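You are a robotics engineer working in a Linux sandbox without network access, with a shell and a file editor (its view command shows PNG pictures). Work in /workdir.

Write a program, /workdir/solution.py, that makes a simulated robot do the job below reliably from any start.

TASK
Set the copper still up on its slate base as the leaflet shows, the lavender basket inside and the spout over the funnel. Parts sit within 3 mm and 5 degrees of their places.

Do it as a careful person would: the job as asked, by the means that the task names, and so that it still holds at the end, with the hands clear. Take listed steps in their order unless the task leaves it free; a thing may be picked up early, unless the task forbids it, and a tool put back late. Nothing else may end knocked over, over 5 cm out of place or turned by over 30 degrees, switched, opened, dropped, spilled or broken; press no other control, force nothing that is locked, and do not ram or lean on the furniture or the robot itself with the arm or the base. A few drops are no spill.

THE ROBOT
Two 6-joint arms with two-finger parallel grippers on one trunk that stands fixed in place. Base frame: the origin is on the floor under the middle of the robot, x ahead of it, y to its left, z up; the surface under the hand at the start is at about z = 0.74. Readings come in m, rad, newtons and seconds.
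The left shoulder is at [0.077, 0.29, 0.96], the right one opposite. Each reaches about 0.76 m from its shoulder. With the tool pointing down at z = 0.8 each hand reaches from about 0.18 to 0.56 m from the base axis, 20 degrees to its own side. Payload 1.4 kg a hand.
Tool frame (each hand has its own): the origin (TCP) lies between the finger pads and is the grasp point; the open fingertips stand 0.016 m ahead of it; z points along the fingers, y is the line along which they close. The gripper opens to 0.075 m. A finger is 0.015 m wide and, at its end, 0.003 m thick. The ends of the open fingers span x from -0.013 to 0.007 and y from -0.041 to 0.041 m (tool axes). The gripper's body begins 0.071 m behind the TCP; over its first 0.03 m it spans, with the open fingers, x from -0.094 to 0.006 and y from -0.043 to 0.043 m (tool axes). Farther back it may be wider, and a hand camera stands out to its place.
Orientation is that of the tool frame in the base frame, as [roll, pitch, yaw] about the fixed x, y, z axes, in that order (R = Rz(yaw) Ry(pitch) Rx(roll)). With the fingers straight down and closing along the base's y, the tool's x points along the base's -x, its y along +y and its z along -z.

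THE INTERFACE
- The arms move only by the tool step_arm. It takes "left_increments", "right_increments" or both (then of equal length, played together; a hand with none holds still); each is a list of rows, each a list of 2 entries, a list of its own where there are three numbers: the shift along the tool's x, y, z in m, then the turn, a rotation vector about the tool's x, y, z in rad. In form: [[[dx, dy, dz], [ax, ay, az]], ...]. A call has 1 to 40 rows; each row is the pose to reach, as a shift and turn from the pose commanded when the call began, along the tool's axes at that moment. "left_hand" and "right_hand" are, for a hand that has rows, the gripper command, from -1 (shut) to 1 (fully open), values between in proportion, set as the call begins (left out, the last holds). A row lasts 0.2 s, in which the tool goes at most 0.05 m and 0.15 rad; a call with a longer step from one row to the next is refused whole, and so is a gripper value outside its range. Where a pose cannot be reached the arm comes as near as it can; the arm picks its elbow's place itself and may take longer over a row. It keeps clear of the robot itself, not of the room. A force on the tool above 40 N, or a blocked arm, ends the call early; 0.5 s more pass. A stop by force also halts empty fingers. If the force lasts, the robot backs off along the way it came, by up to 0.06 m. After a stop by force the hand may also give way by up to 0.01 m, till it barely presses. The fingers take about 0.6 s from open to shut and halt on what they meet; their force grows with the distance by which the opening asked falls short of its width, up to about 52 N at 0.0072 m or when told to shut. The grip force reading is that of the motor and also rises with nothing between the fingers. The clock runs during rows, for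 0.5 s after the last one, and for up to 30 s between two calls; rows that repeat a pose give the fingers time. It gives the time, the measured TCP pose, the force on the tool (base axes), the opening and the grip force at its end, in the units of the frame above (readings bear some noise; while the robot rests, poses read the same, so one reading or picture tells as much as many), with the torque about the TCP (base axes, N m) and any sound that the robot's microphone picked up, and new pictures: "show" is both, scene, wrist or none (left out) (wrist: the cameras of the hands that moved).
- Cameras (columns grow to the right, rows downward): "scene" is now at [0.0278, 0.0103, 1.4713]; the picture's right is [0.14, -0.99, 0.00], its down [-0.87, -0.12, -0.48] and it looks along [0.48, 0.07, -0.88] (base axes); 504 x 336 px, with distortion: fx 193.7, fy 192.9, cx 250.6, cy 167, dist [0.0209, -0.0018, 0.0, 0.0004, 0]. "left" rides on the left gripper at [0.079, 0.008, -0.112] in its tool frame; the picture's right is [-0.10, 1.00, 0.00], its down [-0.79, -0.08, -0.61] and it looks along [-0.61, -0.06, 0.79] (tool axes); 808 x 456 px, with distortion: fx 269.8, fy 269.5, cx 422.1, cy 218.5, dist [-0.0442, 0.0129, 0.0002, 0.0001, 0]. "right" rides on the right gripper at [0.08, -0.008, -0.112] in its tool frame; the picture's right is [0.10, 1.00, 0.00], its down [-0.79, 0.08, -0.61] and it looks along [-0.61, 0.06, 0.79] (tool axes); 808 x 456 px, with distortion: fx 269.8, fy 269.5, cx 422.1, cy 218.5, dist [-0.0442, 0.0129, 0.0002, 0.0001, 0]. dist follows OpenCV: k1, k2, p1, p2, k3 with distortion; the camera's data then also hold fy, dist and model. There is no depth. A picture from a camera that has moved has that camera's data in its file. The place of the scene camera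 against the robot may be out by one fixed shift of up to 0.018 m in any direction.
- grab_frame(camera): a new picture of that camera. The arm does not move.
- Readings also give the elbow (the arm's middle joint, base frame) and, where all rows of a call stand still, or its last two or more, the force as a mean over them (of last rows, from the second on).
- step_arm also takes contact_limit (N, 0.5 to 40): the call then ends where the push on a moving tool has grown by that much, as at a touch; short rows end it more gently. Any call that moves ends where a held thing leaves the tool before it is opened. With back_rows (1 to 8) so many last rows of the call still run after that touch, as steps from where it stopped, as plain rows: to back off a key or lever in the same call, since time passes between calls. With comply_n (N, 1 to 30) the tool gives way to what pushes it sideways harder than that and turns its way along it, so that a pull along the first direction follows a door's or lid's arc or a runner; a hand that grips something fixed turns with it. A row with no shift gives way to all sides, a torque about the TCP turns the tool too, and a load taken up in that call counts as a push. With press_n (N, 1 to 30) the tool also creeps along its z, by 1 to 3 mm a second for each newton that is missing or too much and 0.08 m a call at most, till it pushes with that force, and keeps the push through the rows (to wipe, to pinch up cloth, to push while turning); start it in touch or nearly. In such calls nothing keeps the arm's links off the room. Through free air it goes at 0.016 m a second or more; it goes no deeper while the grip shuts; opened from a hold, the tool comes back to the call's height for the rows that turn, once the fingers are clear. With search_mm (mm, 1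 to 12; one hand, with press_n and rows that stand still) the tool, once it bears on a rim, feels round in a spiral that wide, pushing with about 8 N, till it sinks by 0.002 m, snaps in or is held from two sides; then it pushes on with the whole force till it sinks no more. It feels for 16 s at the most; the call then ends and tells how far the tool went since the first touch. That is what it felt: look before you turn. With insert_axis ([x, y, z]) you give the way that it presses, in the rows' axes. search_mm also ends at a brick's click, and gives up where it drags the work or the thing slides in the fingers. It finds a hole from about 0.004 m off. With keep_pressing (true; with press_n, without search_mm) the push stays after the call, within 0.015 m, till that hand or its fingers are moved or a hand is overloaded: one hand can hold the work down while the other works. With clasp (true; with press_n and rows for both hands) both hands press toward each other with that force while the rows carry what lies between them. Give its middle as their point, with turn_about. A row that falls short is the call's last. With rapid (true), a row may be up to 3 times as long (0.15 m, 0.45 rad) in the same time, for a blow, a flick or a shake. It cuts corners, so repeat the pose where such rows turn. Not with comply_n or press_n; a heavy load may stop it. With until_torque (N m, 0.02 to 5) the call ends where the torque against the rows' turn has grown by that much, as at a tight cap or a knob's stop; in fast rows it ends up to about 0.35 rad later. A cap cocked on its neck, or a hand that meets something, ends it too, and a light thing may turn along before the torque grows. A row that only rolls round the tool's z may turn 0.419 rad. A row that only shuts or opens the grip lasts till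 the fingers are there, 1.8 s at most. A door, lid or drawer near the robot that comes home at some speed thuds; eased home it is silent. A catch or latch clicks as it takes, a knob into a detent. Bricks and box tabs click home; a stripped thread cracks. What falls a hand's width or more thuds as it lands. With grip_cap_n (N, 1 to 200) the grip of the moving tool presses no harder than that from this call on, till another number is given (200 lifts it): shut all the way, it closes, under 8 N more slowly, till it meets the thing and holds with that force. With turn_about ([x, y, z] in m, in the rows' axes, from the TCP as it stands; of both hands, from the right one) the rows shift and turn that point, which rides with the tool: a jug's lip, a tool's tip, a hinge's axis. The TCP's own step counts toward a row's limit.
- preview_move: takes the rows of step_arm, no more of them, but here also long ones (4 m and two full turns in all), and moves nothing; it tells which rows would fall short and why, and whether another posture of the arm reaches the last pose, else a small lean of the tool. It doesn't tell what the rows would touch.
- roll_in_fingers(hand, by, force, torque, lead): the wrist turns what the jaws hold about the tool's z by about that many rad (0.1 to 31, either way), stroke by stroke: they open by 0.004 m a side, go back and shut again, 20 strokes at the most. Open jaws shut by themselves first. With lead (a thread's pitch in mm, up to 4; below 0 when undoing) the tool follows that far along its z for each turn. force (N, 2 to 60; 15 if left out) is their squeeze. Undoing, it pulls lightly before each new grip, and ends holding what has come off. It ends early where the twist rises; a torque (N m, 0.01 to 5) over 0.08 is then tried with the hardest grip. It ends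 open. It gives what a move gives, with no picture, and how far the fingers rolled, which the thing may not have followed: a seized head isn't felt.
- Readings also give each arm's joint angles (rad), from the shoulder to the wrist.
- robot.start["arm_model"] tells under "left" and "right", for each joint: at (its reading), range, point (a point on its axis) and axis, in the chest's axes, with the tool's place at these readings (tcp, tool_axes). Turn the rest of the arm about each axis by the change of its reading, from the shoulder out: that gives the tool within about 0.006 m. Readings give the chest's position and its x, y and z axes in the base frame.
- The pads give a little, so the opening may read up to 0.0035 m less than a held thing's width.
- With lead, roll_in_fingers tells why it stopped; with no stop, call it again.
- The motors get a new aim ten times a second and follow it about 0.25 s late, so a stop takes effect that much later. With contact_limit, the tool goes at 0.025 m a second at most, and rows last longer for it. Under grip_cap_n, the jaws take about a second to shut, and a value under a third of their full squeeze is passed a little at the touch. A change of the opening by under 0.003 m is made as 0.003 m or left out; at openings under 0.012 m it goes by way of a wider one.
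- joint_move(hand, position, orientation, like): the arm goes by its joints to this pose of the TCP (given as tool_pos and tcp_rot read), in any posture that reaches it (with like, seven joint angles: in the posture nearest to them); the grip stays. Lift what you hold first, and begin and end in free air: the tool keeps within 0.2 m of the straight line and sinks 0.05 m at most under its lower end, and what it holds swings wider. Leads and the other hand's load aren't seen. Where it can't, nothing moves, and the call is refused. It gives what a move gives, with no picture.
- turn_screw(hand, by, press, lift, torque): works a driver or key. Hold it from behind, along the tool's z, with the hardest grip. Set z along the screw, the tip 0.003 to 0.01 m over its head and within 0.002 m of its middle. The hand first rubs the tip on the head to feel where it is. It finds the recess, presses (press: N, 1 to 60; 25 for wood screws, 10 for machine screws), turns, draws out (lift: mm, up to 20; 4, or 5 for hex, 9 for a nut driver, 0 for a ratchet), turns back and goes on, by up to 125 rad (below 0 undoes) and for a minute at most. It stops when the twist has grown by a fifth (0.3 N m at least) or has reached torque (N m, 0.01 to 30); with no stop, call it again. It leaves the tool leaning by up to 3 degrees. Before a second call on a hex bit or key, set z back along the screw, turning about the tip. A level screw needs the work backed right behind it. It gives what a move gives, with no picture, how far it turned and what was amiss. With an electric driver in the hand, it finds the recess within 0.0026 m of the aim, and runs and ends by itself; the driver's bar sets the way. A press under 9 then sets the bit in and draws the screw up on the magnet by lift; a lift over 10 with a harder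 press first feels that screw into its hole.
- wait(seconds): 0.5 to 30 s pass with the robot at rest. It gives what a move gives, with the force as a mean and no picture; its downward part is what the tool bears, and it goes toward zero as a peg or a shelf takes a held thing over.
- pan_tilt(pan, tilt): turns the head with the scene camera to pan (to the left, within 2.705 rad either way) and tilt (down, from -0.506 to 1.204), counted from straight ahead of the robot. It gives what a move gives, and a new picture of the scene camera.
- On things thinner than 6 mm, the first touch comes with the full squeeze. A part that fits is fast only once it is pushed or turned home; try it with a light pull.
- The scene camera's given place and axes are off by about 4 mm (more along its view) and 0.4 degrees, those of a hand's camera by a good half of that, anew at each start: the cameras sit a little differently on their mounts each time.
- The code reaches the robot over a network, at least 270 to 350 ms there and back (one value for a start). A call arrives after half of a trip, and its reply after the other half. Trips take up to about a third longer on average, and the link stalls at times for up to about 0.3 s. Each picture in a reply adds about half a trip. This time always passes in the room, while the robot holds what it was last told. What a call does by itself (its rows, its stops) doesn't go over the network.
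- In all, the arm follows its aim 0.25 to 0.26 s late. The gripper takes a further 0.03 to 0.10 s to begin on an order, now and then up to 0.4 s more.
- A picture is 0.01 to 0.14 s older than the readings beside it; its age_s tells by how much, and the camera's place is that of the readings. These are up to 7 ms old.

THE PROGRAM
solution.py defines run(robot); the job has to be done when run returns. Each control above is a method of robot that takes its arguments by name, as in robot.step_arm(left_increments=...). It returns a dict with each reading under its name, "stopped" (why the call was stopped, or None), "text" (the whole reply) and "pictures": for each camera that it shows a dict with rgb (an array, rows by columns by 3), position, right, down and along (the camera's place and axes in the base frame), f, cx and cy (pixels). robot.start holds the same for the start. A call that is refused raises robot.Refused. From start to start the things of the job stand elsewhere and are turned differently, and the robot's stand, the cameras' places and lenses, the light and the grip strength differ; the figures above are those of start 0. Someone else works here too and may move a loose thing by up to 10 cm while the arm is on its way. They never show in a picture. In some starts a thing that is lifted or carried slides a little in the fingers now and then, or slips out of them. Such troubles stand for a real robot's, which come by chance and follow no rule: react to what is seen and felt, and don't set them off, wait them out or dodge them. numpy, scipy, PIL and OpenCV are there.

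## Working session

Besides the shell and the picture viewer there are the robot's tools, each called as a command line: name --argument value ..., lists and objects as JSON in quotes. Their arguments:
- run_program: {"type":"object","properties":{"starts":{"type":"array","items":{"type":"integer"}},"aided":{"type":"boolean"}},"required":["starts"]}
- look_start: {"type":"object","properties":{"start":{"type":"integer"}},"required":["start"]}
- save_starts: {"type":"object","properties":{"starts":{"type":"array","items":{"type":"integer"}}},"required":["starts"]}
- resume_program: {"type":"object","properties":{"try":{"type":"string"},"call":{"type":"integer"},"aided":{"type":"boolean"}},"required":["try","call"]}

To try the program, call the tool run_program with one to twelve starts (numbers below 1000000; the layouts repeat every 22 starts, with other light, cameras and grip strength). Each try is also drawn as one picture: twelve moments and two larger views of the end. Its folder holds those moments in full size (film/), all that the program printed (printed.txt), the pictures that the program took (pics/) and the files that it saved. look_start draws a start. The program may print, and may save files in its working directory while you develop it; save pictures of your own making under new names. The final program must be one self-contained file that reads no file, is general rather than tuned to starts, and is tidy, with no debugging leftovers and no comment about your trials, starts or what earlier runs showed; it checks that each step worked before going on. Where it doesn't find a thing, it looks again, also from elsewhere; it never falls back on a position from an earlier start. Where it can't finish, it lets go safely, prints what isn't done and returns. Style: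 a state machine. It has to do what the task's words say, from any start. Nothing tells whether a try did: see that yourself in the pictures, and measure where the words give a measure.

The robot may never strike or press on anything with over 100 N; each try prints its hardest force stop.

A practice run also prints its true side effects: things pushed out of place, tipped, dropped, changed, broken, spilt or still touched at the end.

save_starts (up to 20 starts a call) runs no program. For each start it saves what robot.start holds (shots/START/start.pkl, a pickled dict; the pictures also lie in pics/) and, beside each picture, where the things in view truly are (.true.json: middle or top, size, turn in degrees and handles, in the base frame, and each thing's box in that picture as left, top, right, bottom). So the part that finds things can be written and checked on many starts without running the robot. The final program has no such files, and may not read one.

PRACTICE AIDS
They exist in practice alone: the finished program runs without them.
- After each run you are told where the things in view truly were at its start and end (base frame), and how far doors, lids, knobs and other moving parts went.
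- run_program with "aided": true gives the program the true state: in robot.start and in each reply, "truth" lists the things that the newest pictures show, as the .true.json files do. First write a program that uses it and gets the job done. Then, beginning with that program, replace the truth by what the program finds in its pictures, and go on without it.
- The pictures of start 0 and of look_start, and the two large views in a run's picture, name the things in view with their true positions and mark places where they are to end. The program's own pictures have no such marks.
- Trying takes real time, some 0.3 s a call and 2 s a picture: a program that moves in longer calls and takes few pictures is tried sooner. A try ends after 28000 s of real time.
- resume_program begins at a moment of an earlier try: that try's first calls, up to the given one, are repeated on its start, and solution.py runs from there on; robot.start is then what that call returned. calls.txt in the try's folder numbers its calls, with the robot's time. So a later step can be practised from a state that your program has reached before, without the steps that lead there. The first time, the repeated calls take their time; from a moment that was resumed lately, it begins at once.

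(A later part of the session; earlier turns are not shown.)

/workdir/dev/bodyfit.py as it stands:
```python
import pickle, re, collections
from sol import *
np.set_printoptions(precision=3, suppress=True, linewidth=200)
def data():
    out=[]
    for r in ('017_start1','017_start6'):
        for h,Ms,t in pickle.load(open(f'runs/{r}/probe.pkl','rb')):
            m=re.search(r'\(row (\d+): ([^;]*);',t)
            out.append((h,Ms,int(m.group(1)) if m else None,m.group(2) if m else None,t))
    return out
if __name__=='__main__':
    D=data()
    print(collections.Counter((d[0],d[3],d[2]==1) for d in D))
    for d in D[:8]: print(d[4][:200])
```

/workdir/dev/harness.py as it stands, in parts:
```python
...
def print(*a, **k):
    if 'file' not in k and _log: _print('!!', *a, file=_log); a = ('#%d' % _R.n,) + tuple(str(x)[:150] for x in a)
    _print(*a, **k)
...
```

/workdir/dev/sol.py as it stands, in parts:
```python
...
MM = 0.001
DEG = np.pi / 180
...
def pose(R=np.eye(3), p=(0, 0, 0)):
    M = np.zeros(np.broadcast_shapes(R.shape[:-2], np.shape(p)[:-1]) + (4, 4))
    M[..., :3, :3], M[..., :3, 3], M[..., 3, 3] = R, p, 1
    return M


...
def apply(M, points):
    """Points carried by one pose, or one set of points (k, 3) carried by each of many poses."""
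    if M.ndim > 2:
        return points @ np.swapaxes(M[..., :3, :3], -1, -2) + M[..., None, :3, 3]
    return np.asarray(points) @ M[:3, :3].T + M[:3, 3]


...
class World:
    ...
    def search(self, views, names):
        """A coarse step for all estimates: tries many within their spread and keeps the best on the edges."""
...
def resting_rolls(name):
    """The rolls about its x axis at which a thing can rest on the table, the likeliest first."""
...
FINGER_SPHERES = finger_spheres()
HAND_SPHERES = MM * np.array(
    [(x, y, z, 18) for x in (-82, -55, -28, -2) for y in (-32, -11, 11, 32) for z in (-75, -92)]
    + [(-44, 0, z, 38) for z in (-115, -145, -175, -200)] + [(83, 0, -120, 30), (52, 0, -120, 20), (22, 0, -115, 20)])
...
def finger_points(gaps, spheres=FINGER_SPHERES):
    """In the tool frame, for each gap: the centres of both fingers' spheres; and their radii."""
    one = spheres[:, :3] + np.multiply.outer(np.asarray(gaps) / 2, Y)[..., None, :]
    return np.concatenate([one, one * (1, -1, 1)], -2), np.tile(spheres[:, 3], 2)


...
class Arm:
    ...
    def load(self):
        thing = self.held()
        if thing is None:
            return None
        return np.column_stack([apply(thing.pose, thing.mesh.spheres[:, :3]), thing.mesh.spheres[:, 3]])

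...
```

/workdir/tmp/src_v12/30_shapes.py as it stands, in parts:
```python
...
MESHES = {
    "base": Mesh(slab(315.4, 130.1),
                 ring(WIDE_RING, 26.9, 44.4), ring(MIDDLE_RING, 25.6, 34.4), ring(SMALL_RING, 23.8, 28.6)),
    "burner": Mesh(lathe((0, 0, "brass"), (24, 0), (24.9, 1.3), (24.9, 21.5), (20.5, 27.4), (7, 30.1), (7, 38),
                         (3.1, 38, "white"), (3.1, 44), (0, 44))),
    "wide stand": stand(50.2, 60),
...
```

```bash
cd /workdir && cat dev/probe_tail.py; cat dev/ed.py; cat dev/tools.py | head -120; cat build.py
```

```text
import pickle, time
def run(robot):
    rng = np.random.default_rng(int(abs(robot.start['left_tool_pos'][0]) * 1e4) + 5); out = []
    job = Job(robot)
    for arm in job.arms.values(): arm.swing(PARK[arm.hand])
    for hand, gap in itertools.product(HANDS, (0.012, 0.04)):
        job.arms[hand].grip(gap); gap = job.arms[hand].gap
        start = job.arms[hand].command; n = 0; side = 1 if hand == 'left' else -1
        while n < 350:
            yaw, pitch, roll = rng.uniform((-3.1, 0, -3.1), (3.1, 1.3, 3.1)); pitch *= rng.uniform(0.2, 1)
            p = rng.uniform((0.12, -0.1, 0.745), (0.2, 0.4, 0.9)) * (1, side, 1)
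            if rng.random() < .7: p[2] = rng.uniform(.745, .8)
            d = unit(np.array([1, rng.normal(0, .2), abs(rng.normal(0, .2))]))
            Ms = pose(pointing_down(yaw, pitch, roll), p + np.linspace(0.156, 0, 40)[:, None] * d)
            ok = np.cumprod(solve_joints(hand, Ms)[1] > 0.02).sum()
            if ok < 30: continue
            Ms = Ms[:ok]; n += 1
            try: r = robot.preview_move(**{hand + '_increments': [[D[:3, 3].tolist(), turn_vector(D[:3, :3]).tolist()] for D in inverse(start) @ Ms]})
            except robot.Refused as e: print(e); continue
            out.append((hand, Ms, r['text'], gap))
    pickle.dump(out, open('probe.pkl', 'wb'))
def sub(p,*pairs):
    p=p if '/' in p else __import__('glob').glob('/workdir/src/'+p+'*')[0]
    s=open(p).read()
    for a,b in zip(pairs[::2],pairs[1::2]):
        assert s.count(a)==1,(p,a,s.count(a)); s=s.replace(a,b)
    open(p,'w').write(s)
def between(p,a,b,new):
    """replaces from the start of a up to (not including) b"""
    p=p if '/' in p else __import__('glob').glob('/workdir/src/'+p+'*')[0]
    s=open(p).read(); assert s.count(a)==1,(a,s.count(a)); i=s.index(a); j=s.index(b,i+1) if b else len(s)
    open(p,'w').write(s[:i]+new+s[j:])
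import sys; sys.path.insert(0,'/workdir/dev')
from sol import *
import pickle, json, time, glob, os
np.set_printoptions(precision=2,suppress=True,linewidth=190)
def virt(view,tgt,half=0.06,n=400):
    z=np.array(tgt)-view.eye; d=np.linalg.norm(z); z/=d; x=unit(np.cross(z,Z)); y=np.cross(z,x)
    f=n/2/half*d; R=np.c_[x,y,z]
    u,w=np.meshgrid(np.arange(n)-n/2+.5,np.arange(n)-n/2+.5)
    uv=view.project(view.eye+np.stack([u/f,w/f,np.ones_like(u)],-1)@R.T)[0].astype(np.float32)
    im=cv2.remap(view.rgb,uv,None,cv2.INTER_CUBIC)
    def proj(P):
        Q=(P-view.eye)@R; return Q[:,:2]/Q[:,2:]*f+n/2-.5
    return im,proj
def crop(view,items,tgt,half=.06,n=400,gam=.75,dots=True,spacing=2.):
    im,proj=virt(view,tgt,half,n); im=np.ascontiguousarray(((im/255.)**gam*255).astype(np.uint8))
    for k,(mesh,M) in enumerate(items if dots else []):
        o=Outline(view,mesh,M,[b for j,b in enumerate(items) if j!=k],spacing,masked=False)
        for (a,b),s in zip(proj(o.points),o.rim):
            if abs(a)<5000 and abs(b)<5000: cv2.circle(im,(int(a*16),int(b*16)),13,(0,255,0) if s else (0,160,255),-1,cv2.LINE_AA,4)
    return im
def overlay(view,world,k=1,gam=.8):
    im=cv2.resize(((view.rgb/255.)**gam*255).astype(np.uint8),None,fx=k,fy=k,interpolation=cv2.INTER_CUBIC)
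    os_=[world.outline(view,n) for n,t in world.things.items() if t.pose is not None and (t.holder is None or t.holder==view.hand or t.holder in world.tools)]+finger_outlines(view)
    for o in os_:
        for (a,b),s in zip((o.uv+.5)*k-.5,o.rim): cv2.circle(im,(int(a*16),int(b*16)),11,(0,255,0) if s else (0,160,255),-1,cv2.LINE_AA,4)
    return im
def sheet(ims,cols,path='/workdir/tmp/a.png'):
    ims=list(ims); h=max(i.shape[0] for i in ims); w=max(i.shape[1] for i in ims)
    ims=[np.pad(i,((0,h-i.shape[0]),(0,w-i.shape[1]),(0,0))) for i in ims]; ims+=[np.zeros_like(ims[0])]*(-len(ims)%cols)
    cv2.imwrite(path,np.vstack([np.hstack(ims[i:i+cols]) for i in range(0,len(ims),cols)])[...,::-1])
def up(x,y,yaw=0,z=.74): return pose(rot_z(yaw*DEG),(x,y,z))
def cal(w,sd=False):
    for h,a in w.arms.items():
        v=a.values; s=np.sqrt(np.diag(w.covariance)[w.arm_slot[h]]); k=np.r_[[1/DEG]*10,[1000]*3,[1/DEG]*3,[1000]*3,[1/DEG]*3]
        print(h[0],*[(v*k)[a:b] for a,b in((0,6),(6,10),(10,13),(13,16),(16,19),(19,22))])
        if sd: print('   sd',s*k)
NAMES={'slate still base':'base','spirit burner':'burner','wide iron stand':'wide stand','copper boiler':'boiler','lavender basket':'basket','onion dome':'dome','small glass flask':'flask','enamel funnel':'funnel','tall iron stand':'tall stand','cooling pot':'pot','swan neck pipe':'pipe','thermometer':'thermometer','drilled oak block':'block','leaflet':'leaflet','label feeder':'feeder'}
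SETS={int(p.split('start')[1].split('/')[0]):p for p in glob.glob('/workdir/runs/00[78]_start*/survey.pkl')}
def truth(n):
    T={}
    for f in glob.glob(f'/workdir/shots/{n if n<40 else n%22}/pics/*.true.json'):
        d=json.load(open(f))
        for t in (d if isinstance(d,list) else d.get('things',d.get('truth'))):
            if t['name'] in NAMES: T.setdefault(NAMES[t['name']],t)
    return T
def true_pose(name,t):
    c=np.array(t['centre']); yaw=t['yaw']
    if 'stand' in name: yaw+=45
    if name=='pot': c=c-0.017*rot_z(yaw*DEG)[:,0]
    return up(c[0],c[1],yaw)
def survey(n,w):
    S=pickle.load(open(SETS[n],'rb'))
    return [View(w.arms[s['h']],s['r']['pictures'][s['h']],solve_joints(s['h'],tool_pose(s['r'],s['h']))[0],s['r'][s['h']+'_finger_gap']) for s in S]
def fitted(n,path='/workdir/tmp/fits.pkl'):
    w=World(); V=survey(n,w); snap,play=pickle.load(open(path,'rb'))[n]; w.restore(snap)
    for v,p in zip(V,play): v.play[:]=p; v.update()
    return w,V
def bestviews(V,p,k=3):
    p=np.array(p,float); ok=[v for v in V if v.sees(p+np.array([[0,0,0],[.03,0,0],[-.03,0,0],[0,.03,0],[0,-.03,0]]))[1].all()]
    return sorted(ok,key=lambda v:np.linalg.norm(v.eye-p))[:k]

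def found(n):
    w=World(); V=survey(n,w); snap,plays=pickle.load(open(f'/workdir/tmp/found{n}.pkl','rb')); w.restore(snap,V,plays); return w,V
def alltruth(n):
    T=truth(n)
    if n in SETS:
        for s in pickle.load(open(SETS[n],'rb')):
            for t in s['r'].get('truth',[]):
                if t['name'] in NAMES: T.setdefault(NAMES[t['name']],t)
    return T

def camera_pose(picture):
    u, _, v = np.linalg.svd(np.column_stack([picture["right"], picture["down"], picture["along"]]))
    return pose(u @ v, picture["position"])
def obs(run,n,when='after'):
    """world and view of a logged observation"""
    run=run_dir(run)
    o=pickle.load(open(f'{run}/obs{n:04d}.pkl','rb')); w=World(); w.restore(o[when]); w.tools=dict(o['tools']); h=o['hand']
    pic=dict(o['pic'],rgb=cv2.imdecode(o['pic']['rgb'],1))
    v=View(w.arms[h],pic,o['q'] if 'q' in o else solve_joints(h,camera_pose(pic)@inverse(MOUNT[h]))[0],o['gap'])
    if when=='after': v.play[:]=o['play']; v.update()
    w.tools[h]=v.tool; v.o=o
    return w,v
def items(w,v): return [(t.mesh,w.in_room(t,v)) for t in w.things.values() if t.pose is not None]
def rel_truth(T,B=None):
    """true poses (about mesh.centre) in the base's frame: name -> (centre, yaw, tilt)"""
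    b=B or T['base']; M=up(*b['centre'][:2],b['yaw'])
    return {k:(apply(inverse(M),np.array(t['centre']))*1e3,(t['yaw']-b['yaw']+180)%360-180,t['tilt']) for k,t in T.items()}
def history(run,names,lo=0,hi=9999,flip=None):
    run=run_dir(run); B=None
    for f in sorted(glob.glob(run+'/obs*.pkl')):
        n=int(f[-8:-4]); o=pickle.load(open(f,'rb')); B=o['truth'].get('base',B)
        if not lo<=n<=hi or B is None: continue
        T=rel_truth(o['truth'],B); w=World(); w.restore(o['after']); P=o['after'][2]; h=o['hand']
        w.tools=dict(o['tools']); t=P[o['name']] if o['name'] in P else (None,None)
        w.arms[h].payload=((6,MASS[o['name']],apply(t[0],MESHES[o['name']].mass_centre)),) if t[1]==h else ()
        w.tools[h]=w.arms[h].frames(o['q'],o['play'])[-1]; s=''
        for k in names or [o['name']]:
            if k in T and P[k][0] is not None:
                M=inverse(P['base'][0])@w.in_room(w.things[k]); c=apply(M,MESHES[k].centre)*1e3
                yaw=heading(M[:3,0])/DEG-(45 if 'stand' in k else 0); per=90 if 'stand' in k else 360
                s+=' | %s%s true %s yaw %.0f tilt %d err %s'%(k[:5],'*' if P[k][1] else '',T[k][0].round(1),T[k][1],T[k][2],(c-T[k][0]).round(1))+('' if k in ROUND else ' %.1f'%((yaw-T[k][1]+per/2)%per-per/2))
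        if s: print(n,h[0],s)
def run_dir(run): return glob.glob(f'/workdir/runs/{run}*')[0] if not os.path.isdir(f'/workdir/runs/{run}') else f'/workdir/runs/{run}'
def run_views(run,w,count=16):
    """the survey views of a run, from its pics folder"""
    V=[]
    for f in sorted(glob.glob(run_dir(run)+'/pics/*.png')):
        h=f[:-4].split('_')[-1]
        if h in HANDS and not os.path.basename(f).startswith('000'):
            pic=json.load(open(f[:-4]+'.json')); pic['rgb']=cv2.imread(f)[...,::-1].copy()
            V.append(View(w.arms[h],pic,solve_joints(h,camera_pose(pic)@inverse(MOUNT[h]))[0],0.0749))
            if len(V)==count: break
    return V

def scatter(x,y,c=None,title='',size=(400,400),lim=None):
    import cv2, numpy as np
    im=np.full((size[1],size[0],3),255,np.uint8); x,y=np.asarray(x,float),np.asarray(y,float)
    (x0,x1),(y0,y1)=lim or ((x.min(),x.max()),(y.min(),y.max()))
    U=lambda a:(35+(a-x0)/(x1-x0+1e-12)*(size[0]-45)); V=lambda a:(size[1]-20-(a-y0)/(y1-y0+1e-12)*(size[1]-35))
import glob,sys
out=sys.argv[1] if len(sys.argv)>1 else 'dev/sol.py'
parts=[open(f).read().strip('\n') for f in sorted(glob.glob('/workdir/src/*.py'))]
open(out,'w').write('\n\n\n'.join(parts)+'\n')
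```

```bash
cd /workdir && cat > tmp/b7.py <<'E'
from bodyfit import *
from scipy.optimize import least_squares
np.set_printoptions(precision=1, suppress=True, linewidth=200)
Ms=[];G=[];free=[];FG=[]
for h,P,k,why,t in data():
    if why and 'body' in why and k>1: Ms.append(pose(P[k-1][:3,:3],(P[k-1][:3,3]+P[k-2][:3,3])/2)); G.append(.075)
cnt=collections.Counter()
for h,P,t,g in pickle.load(open('runs/020_start18/probe.pkl','rb')):
    m=re.search(r'\(row (\d+): ([^;]*);',t); cnt[(h,round(g,3),m and m.group(2), m and int(m.group(1))==1)]+=1
    if m and 'body' in m.group(2) and int(m.group(1))>1:
        k=int(m.group(1)); Ms.append(pose(P[k-1][:3,:3],(P[k-1][:3,3]+P[k-2][:3,3])/2)); G.append(g)
    elif not m: free.append(P[-1]); FG.append(g)
print(cnt)
Ms=np.array(Ms); G=np.array(G); free=np.array(free); FG=np.array(FG); print(len(Ms),len(free))
pickle.dump((Ms,G,free,FG),open('tmp/bodydata.pkl','wb'))
def sph(p,G):
    a=p[6:].reshape(-1,5)[None].repeat(len(G),0)*MM; a[...,1]+=a[...,4]/MM/100*(G[:,None]-.075)/2
    return np.concatenate([a[...,:4],a[...,:4]*(1,-1,1,1)],1)
def sd(p,Ms,G,arg=False):
    s=sph(p,G); C=np.einsum('nij,nkj->nki',Ms[:,:3,:3],s[...,:3])+Ms[:,None,:3,3]; a,b,c,zt,rs,zb=p[:6]*MM
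    o=np.stack([C[...,0]-a,np.maximum(C[...,2]-b,zb-C[...,2]),np.abs(C[...,1])-c],-1)
    box=np.linalg.norm(np.maximum(o,0),axis=-1)+np.minimum(o.max(-1),0)
    sh=np.hypot(np.hypot(C[...,0]-.06,np.abs(C[...,1])-.3),np.maximum(np.maximum(C[...,2]-zt,.85-C[...,2]),0))-rs
    d=(np.minimum(box,sh)-s[...,3])
    return d.argmin(1)%(s.shape[1]//2) if arg else d.min(1)
p0=np.r_[156.4,855,426,975,57,790,np.ravel([(1,37,9,13,100),(-10,31,-19,28,60),(-20,30,-43,40,30),(-79,45,-63,27,0),(-4,49,-58,22,0),(90,6,-120,17,0),(47,2,-110,9,0),(-57,0,-165,41,0)])].astype(float)
w=np.r_[[.3]*5,.05,[.3,.3,.3,.3,.05]*8]
def f(p): d=sd(p,Ms,G)*1e3; return np.r_[np.where(d>0,2*d,d),np.minimum(sd(p,free,FG)*1e3,0),(p-p0)*w]
s=least_squares(f,p0,loss='soft_l1',f_scale=3); print(s.x[:6]); print(s.x[6:].reshape(-1,5).round())
d=sd(s.x,Ms,G)*1e3
for g in np.unique(G.round(2)): print(g,(G.round(2)==g).sum(),np.percentile(d[G.round(2)==g],[0,1,5,25,50,75,95,99,100]))
print(np.bincount(sd(s.x,Ms,G,True)))
print(np.percentile(sd(s.x,free,FG)*1e3,[0,1,5,25,50]))
low=Ms[:,2,3]<.8
print('low',np.percentile(d[low],[0,1,5,25,50,75,95,99,100]))
E
./py tmp/b7.py
```

```text
Counter({('right', 0.04, "the arm would meet the robot's body", False): 297, ('left', 0.04, "the arm would meet the robot's body", False): 294, ('right', 0.012, "the arm would meet the robot's body", False): 288, ('left', 0.012, "the arm would meet the robot's body", False): 282, ('right', 0.012, None, None): 51, ('right', 0.04, None, None): 47, ('left', 0.012, None, None): 41, ('left', 0.04, None, None): 35, ('left', 0.012, 'joint 6 at its end (1 is at the shoulder)', True): 19, ('left', 0.04, 'joint 6 at its end (1 is at the shoulder)', True): 17, ('right', 0.012, "the arm would meet the robot's body", True): 9, ('left', 0.012, "the arm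 would meet the robot's body", True): 8, ('right', 0.04, "the arm would meet the robot's body", True): 5, ('left', 0.04, "the arm would meet the robot's body", True): 4, ('right', 0.012, 'joint 6 at its end (1 is at the shoulder)', True): 2, ('right', 0.04, 'joint 6 at its end (1 is at the shoulder)', True): 1})
2988 174
[156.3 855.4 425.3 979.1  55.4 797. ]
[[   1.   38.    9.   13.  100.]
 [ -11.   31.  -22.   29.  100.]
 [ -23.   27.  -54.   46.   75.]
 [ -79.   46.  -65.   26.   80.]
 [  -3.   51.  -58.   21.  147.]
 [  89.    6. -120.   18.    7.]
 [  54.   -6. -113.    9.   44.]
 [ -46.    0. -163.   39.    0.]]
0.01 570 [-27.7 -16.1 -10.9  -4.3  -1.5   1.1   5.7   8.4  14.3]
0.04 591 [-25.1 -21.2 -11.6  -5.2  -2.1   0.3   3.5   6.5   8.7]
0.08 1827 [-28.2 -15.6  -8.4  -2.9  -1.    0.6   4.1  15.  138. ]
[606 299 735 506 279 494  31  38]
[-8.3 -6.1 -1.8  2.5  7.1]
low [-27.7 -19.1 -10.2  -4.   -1.5   0.6   4.2   7.6  15.2]
```

```bash
cd /workdir && cat > tmp/b8.py <<'E'
from bodyfit import *
from scipy.optimize import least_squares
np.set_printoptions(precision=1, suppress=True, linewidth=200)
Ms,G,free,FG=pickle.load(open('tmp/bodydata.pkl','rb'))
def sph(p,G):
    a=p[6:].reshape(-1,4)[None].repeat(len(G),0)*MM; a[...,1]+=K*(G[:,None])/2
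    return np.concatenate([a[...,:4],a[...,:4]*(1,-1,1,1)],1)
def sd(p,Ms,G,arg=False):
    s=sph(p,G); C=np.einsum('nij,nkj->nki',Ms[:,:3,:3],s[...,:3])+Ms[:,None,:3,3]; a,b,c,zt,rs,zb=p[:6]*MM
    o=np.stack([C[...,0]-a,np.maximum(C[...,2]-b,zb-C[...,2]),np.abs(C[...,1])-c],-1)
    box=np.linalg.norm(np.maximum(o,0),axis=-1)+np.minimum(o.max(-1),0)
    sh=np.hypot(np.hypot(C[...,0]-.06,np.abs(C[...,1])-.3),np.maximum(np.maximum(C[...,2]-zt,.85-C[...,2]),0))-rs
    d=(np.minimum(box,sh)-s[...,3])
    return d.argmin(1)%(s.shape[1]//2) if arg else d.min(1)
F=[(1,0,9,13),(-5,0,-8,18),(-11,0,-22,24),(-15,0,-40,26),(-3,12,-58,20),(-45,8,-55,22),(-79,8,-65,24)]
H=[(-23,20,-75,30),(-70,20,-80,30),(89,6,-120,18),(50,0,-113,12),(-46,0,-163,39)]
K=np.r_[[1]*len(F),[0]*len(H)]
p0=np.r_[156.4,855,426,975,57,790,np.ravel(F+H)].astype(float)
w=np.r_[[.3]*5,.05,[.15]*4*len(K)]
def f(p): d=sd(p,Ms,G)*1e3; return np.r_[d,np.minimum(sd(p,free,FG)*1e3,0),(p-p0)*w]
s=least_squares(f,p0,loss='soft_l1',f_scale=2); print(s.x[:6]); print(s.x[6:].reshape(-1,4).round())
d=sd(s.x,Ms,G)*1e3
for g in np.unique(G.round(2)): print(g,(G.round(2)==g).sum(),np.percentile(d[G.round(2)==g],[0,1,5,25,50,75,95,99,100]))
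print(np.bincount(sd(s.x,Ms,G,True)))
print(np.percentile(sd(s.x,free,FG)*1e3,[0,1,5,25,50]))
low=Ms[:,2,3]<.8
print('low',np.percentile(d[low],[0,1,5,25,50,75,95,99,100]))
a=sd(s.x,Ms,G,True)
for k in range(len(K)): print(k,(a==k).sum(),np.percentile(d[a==k],[5,25,50,75,95]) if (a==k).any() else '')
E
./py tmp/b8.py
```

```text
[156.6 855.1 426.6 977.6  54.7 796.2]
[[   3.    1.   11.   10.]
 [  -6.   -3.  -10.   21.]
 [ -21.   -7.  -30.   30.]
 [  -0.   10.  -37.   15.]
 [   0.   19.  -57.   14.]
 [ -43.   -4.  -58.   36.]
 [ -84.   13.  -61.   19.]
 [ -14.   19.  -77.   29.]
 [ -75.   24.  -82.   25.]
 [  87.   -0. -119.   17.]
 [  51.   -2. -110.    8.]
 [ -45.    0. -172.   35.]]
0.01 570 [-22.5 -12.3  -5.3  -1.7  -0.    1.6   5.6   9.9  12.1]
0.04 591 [-22.8 -17.1  -6.2  -1.6  -0.3   1.1   6.2   9.6  14. ]
0.08 1827 [-22.7 -10.   -4.1  -1.3   0.    1.5   6.9  18.5 138.9]
[561 256 111 224 539 143 395 119 122 465  25  28]
[-1.6 -0.1  0.7  4.9  9.5]
low [-22.8 -15.4  -5.4  -1.6  -0.2   1.2   4.9  10.3  16.4]
0 561 [-2.4 -1.  -0.1  1.   3.6]
1 256 [-4.2 -1.4  0.   1.7  3.8]
2 111 [-3.4 -1.1 -0.3  1.2  3. ]
3 224 [-3.  -1.2 -0.1  1.3  4.3]
4 539 [-2.9 -1.2 -0.1  1.1  4.8]
5 143 [-5.1 -2.  -0.1  1.9  5.5]
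6 395 [-2.9 -1.1 -0.   1.1  2.9]
7 119 [-4.9 -2.3  0.1  2.5  6. ]
8 122 [-5.5 -1.7  0.1  1.4  4.6]
9 465 [-13.3  -3.4  -0.1   4.3  10.9]
10 25 [-5.7 -2.4 -0.   2.7  5.8]
11 28 [-5.9 -0.9 -0.3  1.8  2.6]
```

```bash
cd /workdir && cat > tmp/b9.py <<'E'
from bodyfit import *
from scipy.optimize import least_squares
np.set_printoptions(precision=1, suppress=True, linewidth=200)
Ms,G,free,FG=pickle.load(open('tmp/bodydata.pkl','rb'))
fing,rad=finger_points(G,FINGER_SPHERES[::2]); n=len(rad)
C=np.concatenate([apply(Ms,fing),apply(Ms,HAND_SPHERES[:,:3])],1); R=np.r_[rad,HAND_SPHERES[:,3]]
grp=np.r_[[0]*n,[1]*32,[2]*4,[3]*3]; zl=np.r_[fing[0,:,2],HAND_SPHERES[:,2]]
grp[:n]=np.where(zl[:n]>-.005,0,np.where(zl[:n]>-.03,4,5))
def sd(p,arg=False):
    a,b,c,zt,rs,zb=p[:6]*MM
    o=np.stack([C[...,0]-a,np.maximum(C[...,2]-b,zb-C[...,2]),np.abs(C[...,1])-c],-1)
    box=np.linalg.norm(np.maximum(o,0),axis=-1)+np.minimum(o.max(-1),0)
    sh=np.hypot(np.hypot(C[...,0]-.06,np.abs(C[...,1])-.3),np.maximum(np.maximum(C[...,2]-zt,.85-C[...,2]),0))-rs
    d=(np.minimum(box,sh)-R-p[6:][grp]*MM)
    return grp[d.argmin(1)] if arg else d.min(1)
p0=np.r_[156.4,855,426,975,57,790,[8]*6].astype(float)
def f(p): d=sd(p)*1e3; return np.r_[d,(p-p0)*.05]
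s=least_squares(f,p0,loss='soft_l1',f_scale=2); print(s.x)
d=sd(s.x)*1e3
for g in np.unique(G.round(2)): print(g,(G.round(2)==g).sum(),np.percentile(d[G.round(2)==g],[0,1,5,25,50,75,95,99,100]))
a=sd(s.x,True)
for k in range(6): print(k,(a==k).sum(),np.percentile(d[a==k],[5,25,50,75,95]) if (a==k).any() else '')
E
./py tmp/b9.py; grep -n "FINGER_SECTIONS" -A8 src/30_shapes.py | head -40
```

```text
[188.6 886.  456.8 979.7  87.4 773.8 -25.5 -33.1 -42.3 -42.5 -26.5 -23.5]
0.01 570 [-23.3 -12.9  -8.6  -4.5  -1.8   0.6   7.   11.2  16.2]
0.04 591 [-21.3 -16.5  -8.1  -2.4  -0.    2.8   8.5  12.3  17.1]
0.08 1827 [-22.9 -12.6  -5.7  -1.7   0.3   3.3  15.4  22.9 140.1]
0 626 [-2.7 -1.1 -0.1  1.   3.7]
1 678 [-8.2 -4.  -0.4  6.2 17.1]
2 26 [-7.3 -4.1  0.1  2.6  5.2]
3 478 [-13.5  -4.2  -0.1   4.3  10.4]
4 184 [-2.5 -1.3 -0.1  1.5  3.6]
5 996 [-5.6 -2.7 -0.1  3.  11. ]
3:FINGER_SECTIONS = (
4-    (-60, (6.1, 1.1), (8.8, 21.7), (-88.3, 25.7), -79.8), (-50, (5.6, 1.4), (9, 20.1), (-72.8, 23.7), -61.1),
5-    (-40, (5.4, 1.6), (8.7, 16.5), (-56.3, 18.8), -44.5), (-30, (5.4, 1.3), (8.7, 12.3), (-43.7, 14.9), -36.5),
6-    (-20, (5.6, 0.8), (8.5, 8.3), (-34.7, 10.5), -30.2), (-10, (5.8, 0.3), (8, 5.6), (-26.1, 6.9), -24.2),
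7-    (0, (6.1, 0.1), (7.9, 4.1), (-17.3, 5.1), -17.7), (8, (6.1, -0.1), (7.7, 2.8), (-9.6, 3.7), -10.9),
8-    (14.8, (5.8, -0.1), (6.8, 2.1), (-3.4, 2.5), -4.5))
9-FINGERS = {side: Mesh(loft([[(x, side * y, z) for x, y in (a, b, c, (d, 0))][::side]
10:                            for z, a, b, c, d in FINGER_SECTIONS], "iron")) for side in (1, -1)}
11-PALM = Mesh(box((-94, -44, -100), (10, 44, -60), "iron"))
12-
13-
14-def fingers_at(gap):
15-    return [(mesh, shift(y=side * gap / 2)) for side, mesh in FINGERS.items()]
16-
17-
18-def stand(radius, height):
```

```bash
cd /workdir && cat src/30_shapes.py | sed -n 17,80p; cat > tmp/r1.py <<'E'
from tools import *
for n in MESHES: print(n, (np.array(resting_rolls(n))/DEG).round())
E
./py tmp/r1.py
```

```text
def stand(radius, height):
    inner = radius - 4.1
    legs = [box((inner + 0.8, -8, 12), (radius - 0.7, 8, height - 12.5), "iron", pose(rot_z(k * 90 * DEG)))
            for k in range(4)]
    return Mesh(lathe((inner, 0, "iron"), (radius, 0), (radius, 12.5), (inner, 12.5), (inner, 0)),
                lathe((inner, height - 13, "iron"), (radius, height - 13), (radius, height), (inner + 1.1, height),
                      (inner, height - 1.5), (inner, height - 13)), *legs)


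def ring(x, inner, outer):
    return lathe((inner, 18, "brass"), (outer, 18), (outer - 1.3, 26), (inner + 1.1, 26), (inner, 18), at=shift(x * MM))


def slab(length, width):
    corners = np.array([(-1, -1), (1, -1), (1, 1), (-1, 1)])
    return loft([[(*xy, z) for xy in corners * (length / 2 - bevel, width / 2 - bevel)]
                 for bevel, z in ((2, 0), (0, 2), (0, 16.6), (1.4, 18))], "slate")


def drilled(x):
    return lathe((0, 19, "hole"), (7, 19), (7, 20.1), (0, 20.1), sides=16, at=shift(x * MM))


WIDE_RING, MIDDLE_RING, SMALL_RING = -92.8, 47.5, 119.8
PEG = ((0, -13, "brass"), (3, -13), (5, -9), (5, 0), (10.3, 0), (10.3, 5))
HOLES = (2.5, 62.5, 132.5)
MESHES = {
    "base": Mesh(slab(315.4, 130.1),
                 ring(WIDE_RING, 26.9, 44.4), ring(MIDDLE_RING, 25.6, 34.4), ring(SMALL_RING, 23.8, 28.6)),
    "burner": Mesh(lathe((0, 0, "brass"), (24, 0), (24.9, 1.3), (24.9, 21.5), (20.5, 27.4), (7, 30.1), (7, 38),
                         (3.1, 38, "white"), (3.1, 44), (0, 44))),
    "wide stand": stand(50.2, 60),
    "boiler": Mesh(lathe((0, 0, "copper"), (44, 0), (44, 8), (50.9, 8), (53.7, 15.6), (55, 29.4), (52.3, 43),
                         (44.5, 54.5), (34.6, 60), (34.6, 62), (28.8, 62), (28.8, 77), (25.6, 77, "inside"),
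                         (25.6, 20), (0, 20))),
    "basket": Mesh(lathe((0, 0, "steel"), (22.5, 0), (23.7, 2), (23.7, 33.7), (28, 33.7), (28, 35.8),
                         (23.4, 35.8, "lavender"), (3.9, 40, "brass"), (3.9, 44.7), (6.9, 44.7), (6.9, 56.5),
                         (5, 59), (0, 59))),
    "dome": Mesh(lathe((0, 40, "inside"), (31, 30), (31, 0, "copper"), (34, 0), (34, 16.7), (39.5, 23), (41.9, 32.6),
                       (39.2, 42.6), (27.9, 53), (11.5, 63.3), (11.5, 83), (8.6, 83, "inside"), (6.7, 77), (6.7, 60),
                       (0, 60))),
    "flask": Mesh(lathe((0, 0, "glass"), (22, 0), (22, 8.6, "navy"), (22, 25.4, "glass"), (22, 30.7), (11.5, 43.2),
                        (11.5, 55), (7.9, 55, "inside"), (7.9, 35), (0, 35))),
    "funnel": Mesh(lathe((3.7, 0, "white"), (5, 0), (6, 13), (20.1, 25.2), (20.1, 30.8, "navy"), (20.3, 34),
                         (18.3, 34, "white"), (18.3, 25.2), (3.7, 14.9, "inside"), (3.7, 0))),
    "tall stand": stand(40.2, 90),
    "pot": Mesh(lathe((0, 0, "copper"), (34, 0), (34, 8), (41, 8), (41, 65.8), (37.8, 65.8, "inside"),
                      (37.8, 15), (0, 15)),
                lathe((0, 50, "brass"), (11.5, 50), (11.5, 90), (8.6, 90, "inside"), (6.7, 84), (6.7, 70), (0, 70)),
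                bent_tube((40, 23.5), (72.3, 18.5), (72.3, 6), 5, 3, "brass", 12)),
    "pipe": Mesh(lathe(*PEG, (9.4, 5), (9.4, 40), (6.3, 40, "inside"), (4.7, 36), (4.7, 20), (0, 20), sides=32),
                 bent_tube((7, 25), (140, 5.9), (140, -23), 13, 6, "copper"),
                 lathe(*PEG, (0, 5), sides=32, at=shift(140 * MM, 0, -25 * MM))),
    "thermometer": Mesh(lathe((0, 0, "steel"), (1.5, 0), (3.4, 4), (3.4, 14, "cork"), (9.2, 14), (9.2, 26),
                              (5.9, 26, "white"), (5.9, 59), (3.8, 62), (0, 62), sides=24)),
    "block": Mesh(box((-162.5, -24, 0), (162.5, 24, 20), "oak"), box((-157.5, -20, 20), (-117.5, 20, 45), "oak"),
                  *map(drilled, HOLES)),
}
MASS = {"burner": 0.07, "wide stand": 0.19, "boiler": 0.33, "basket": 0.07, "dome": 0.12, "flask": 0.045, "funnel": 0.02,
        "tall stand": 0.19, "pot": 0.26, "pipe": 0.1, "thermometer": 0.02}
base [0.]
burner [   0.   90.  136. -180.]
wide stand [   0.   90. -180.]
boiler [   0.  125. -180.]
basket [   0.   82.  135. -180.]
dome [   0.   77.  124. -180.]
flask [   0.   90.  113. -180.]
funnel [   0.   59. -180.]
tall stand [   0.   90. -180.]
pot [   0.   49.  -49.   90.  -90.  140. -140. -180.]
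pipe [ 91. -91.]
thermometer [  95. -180.]
block [0.]
```

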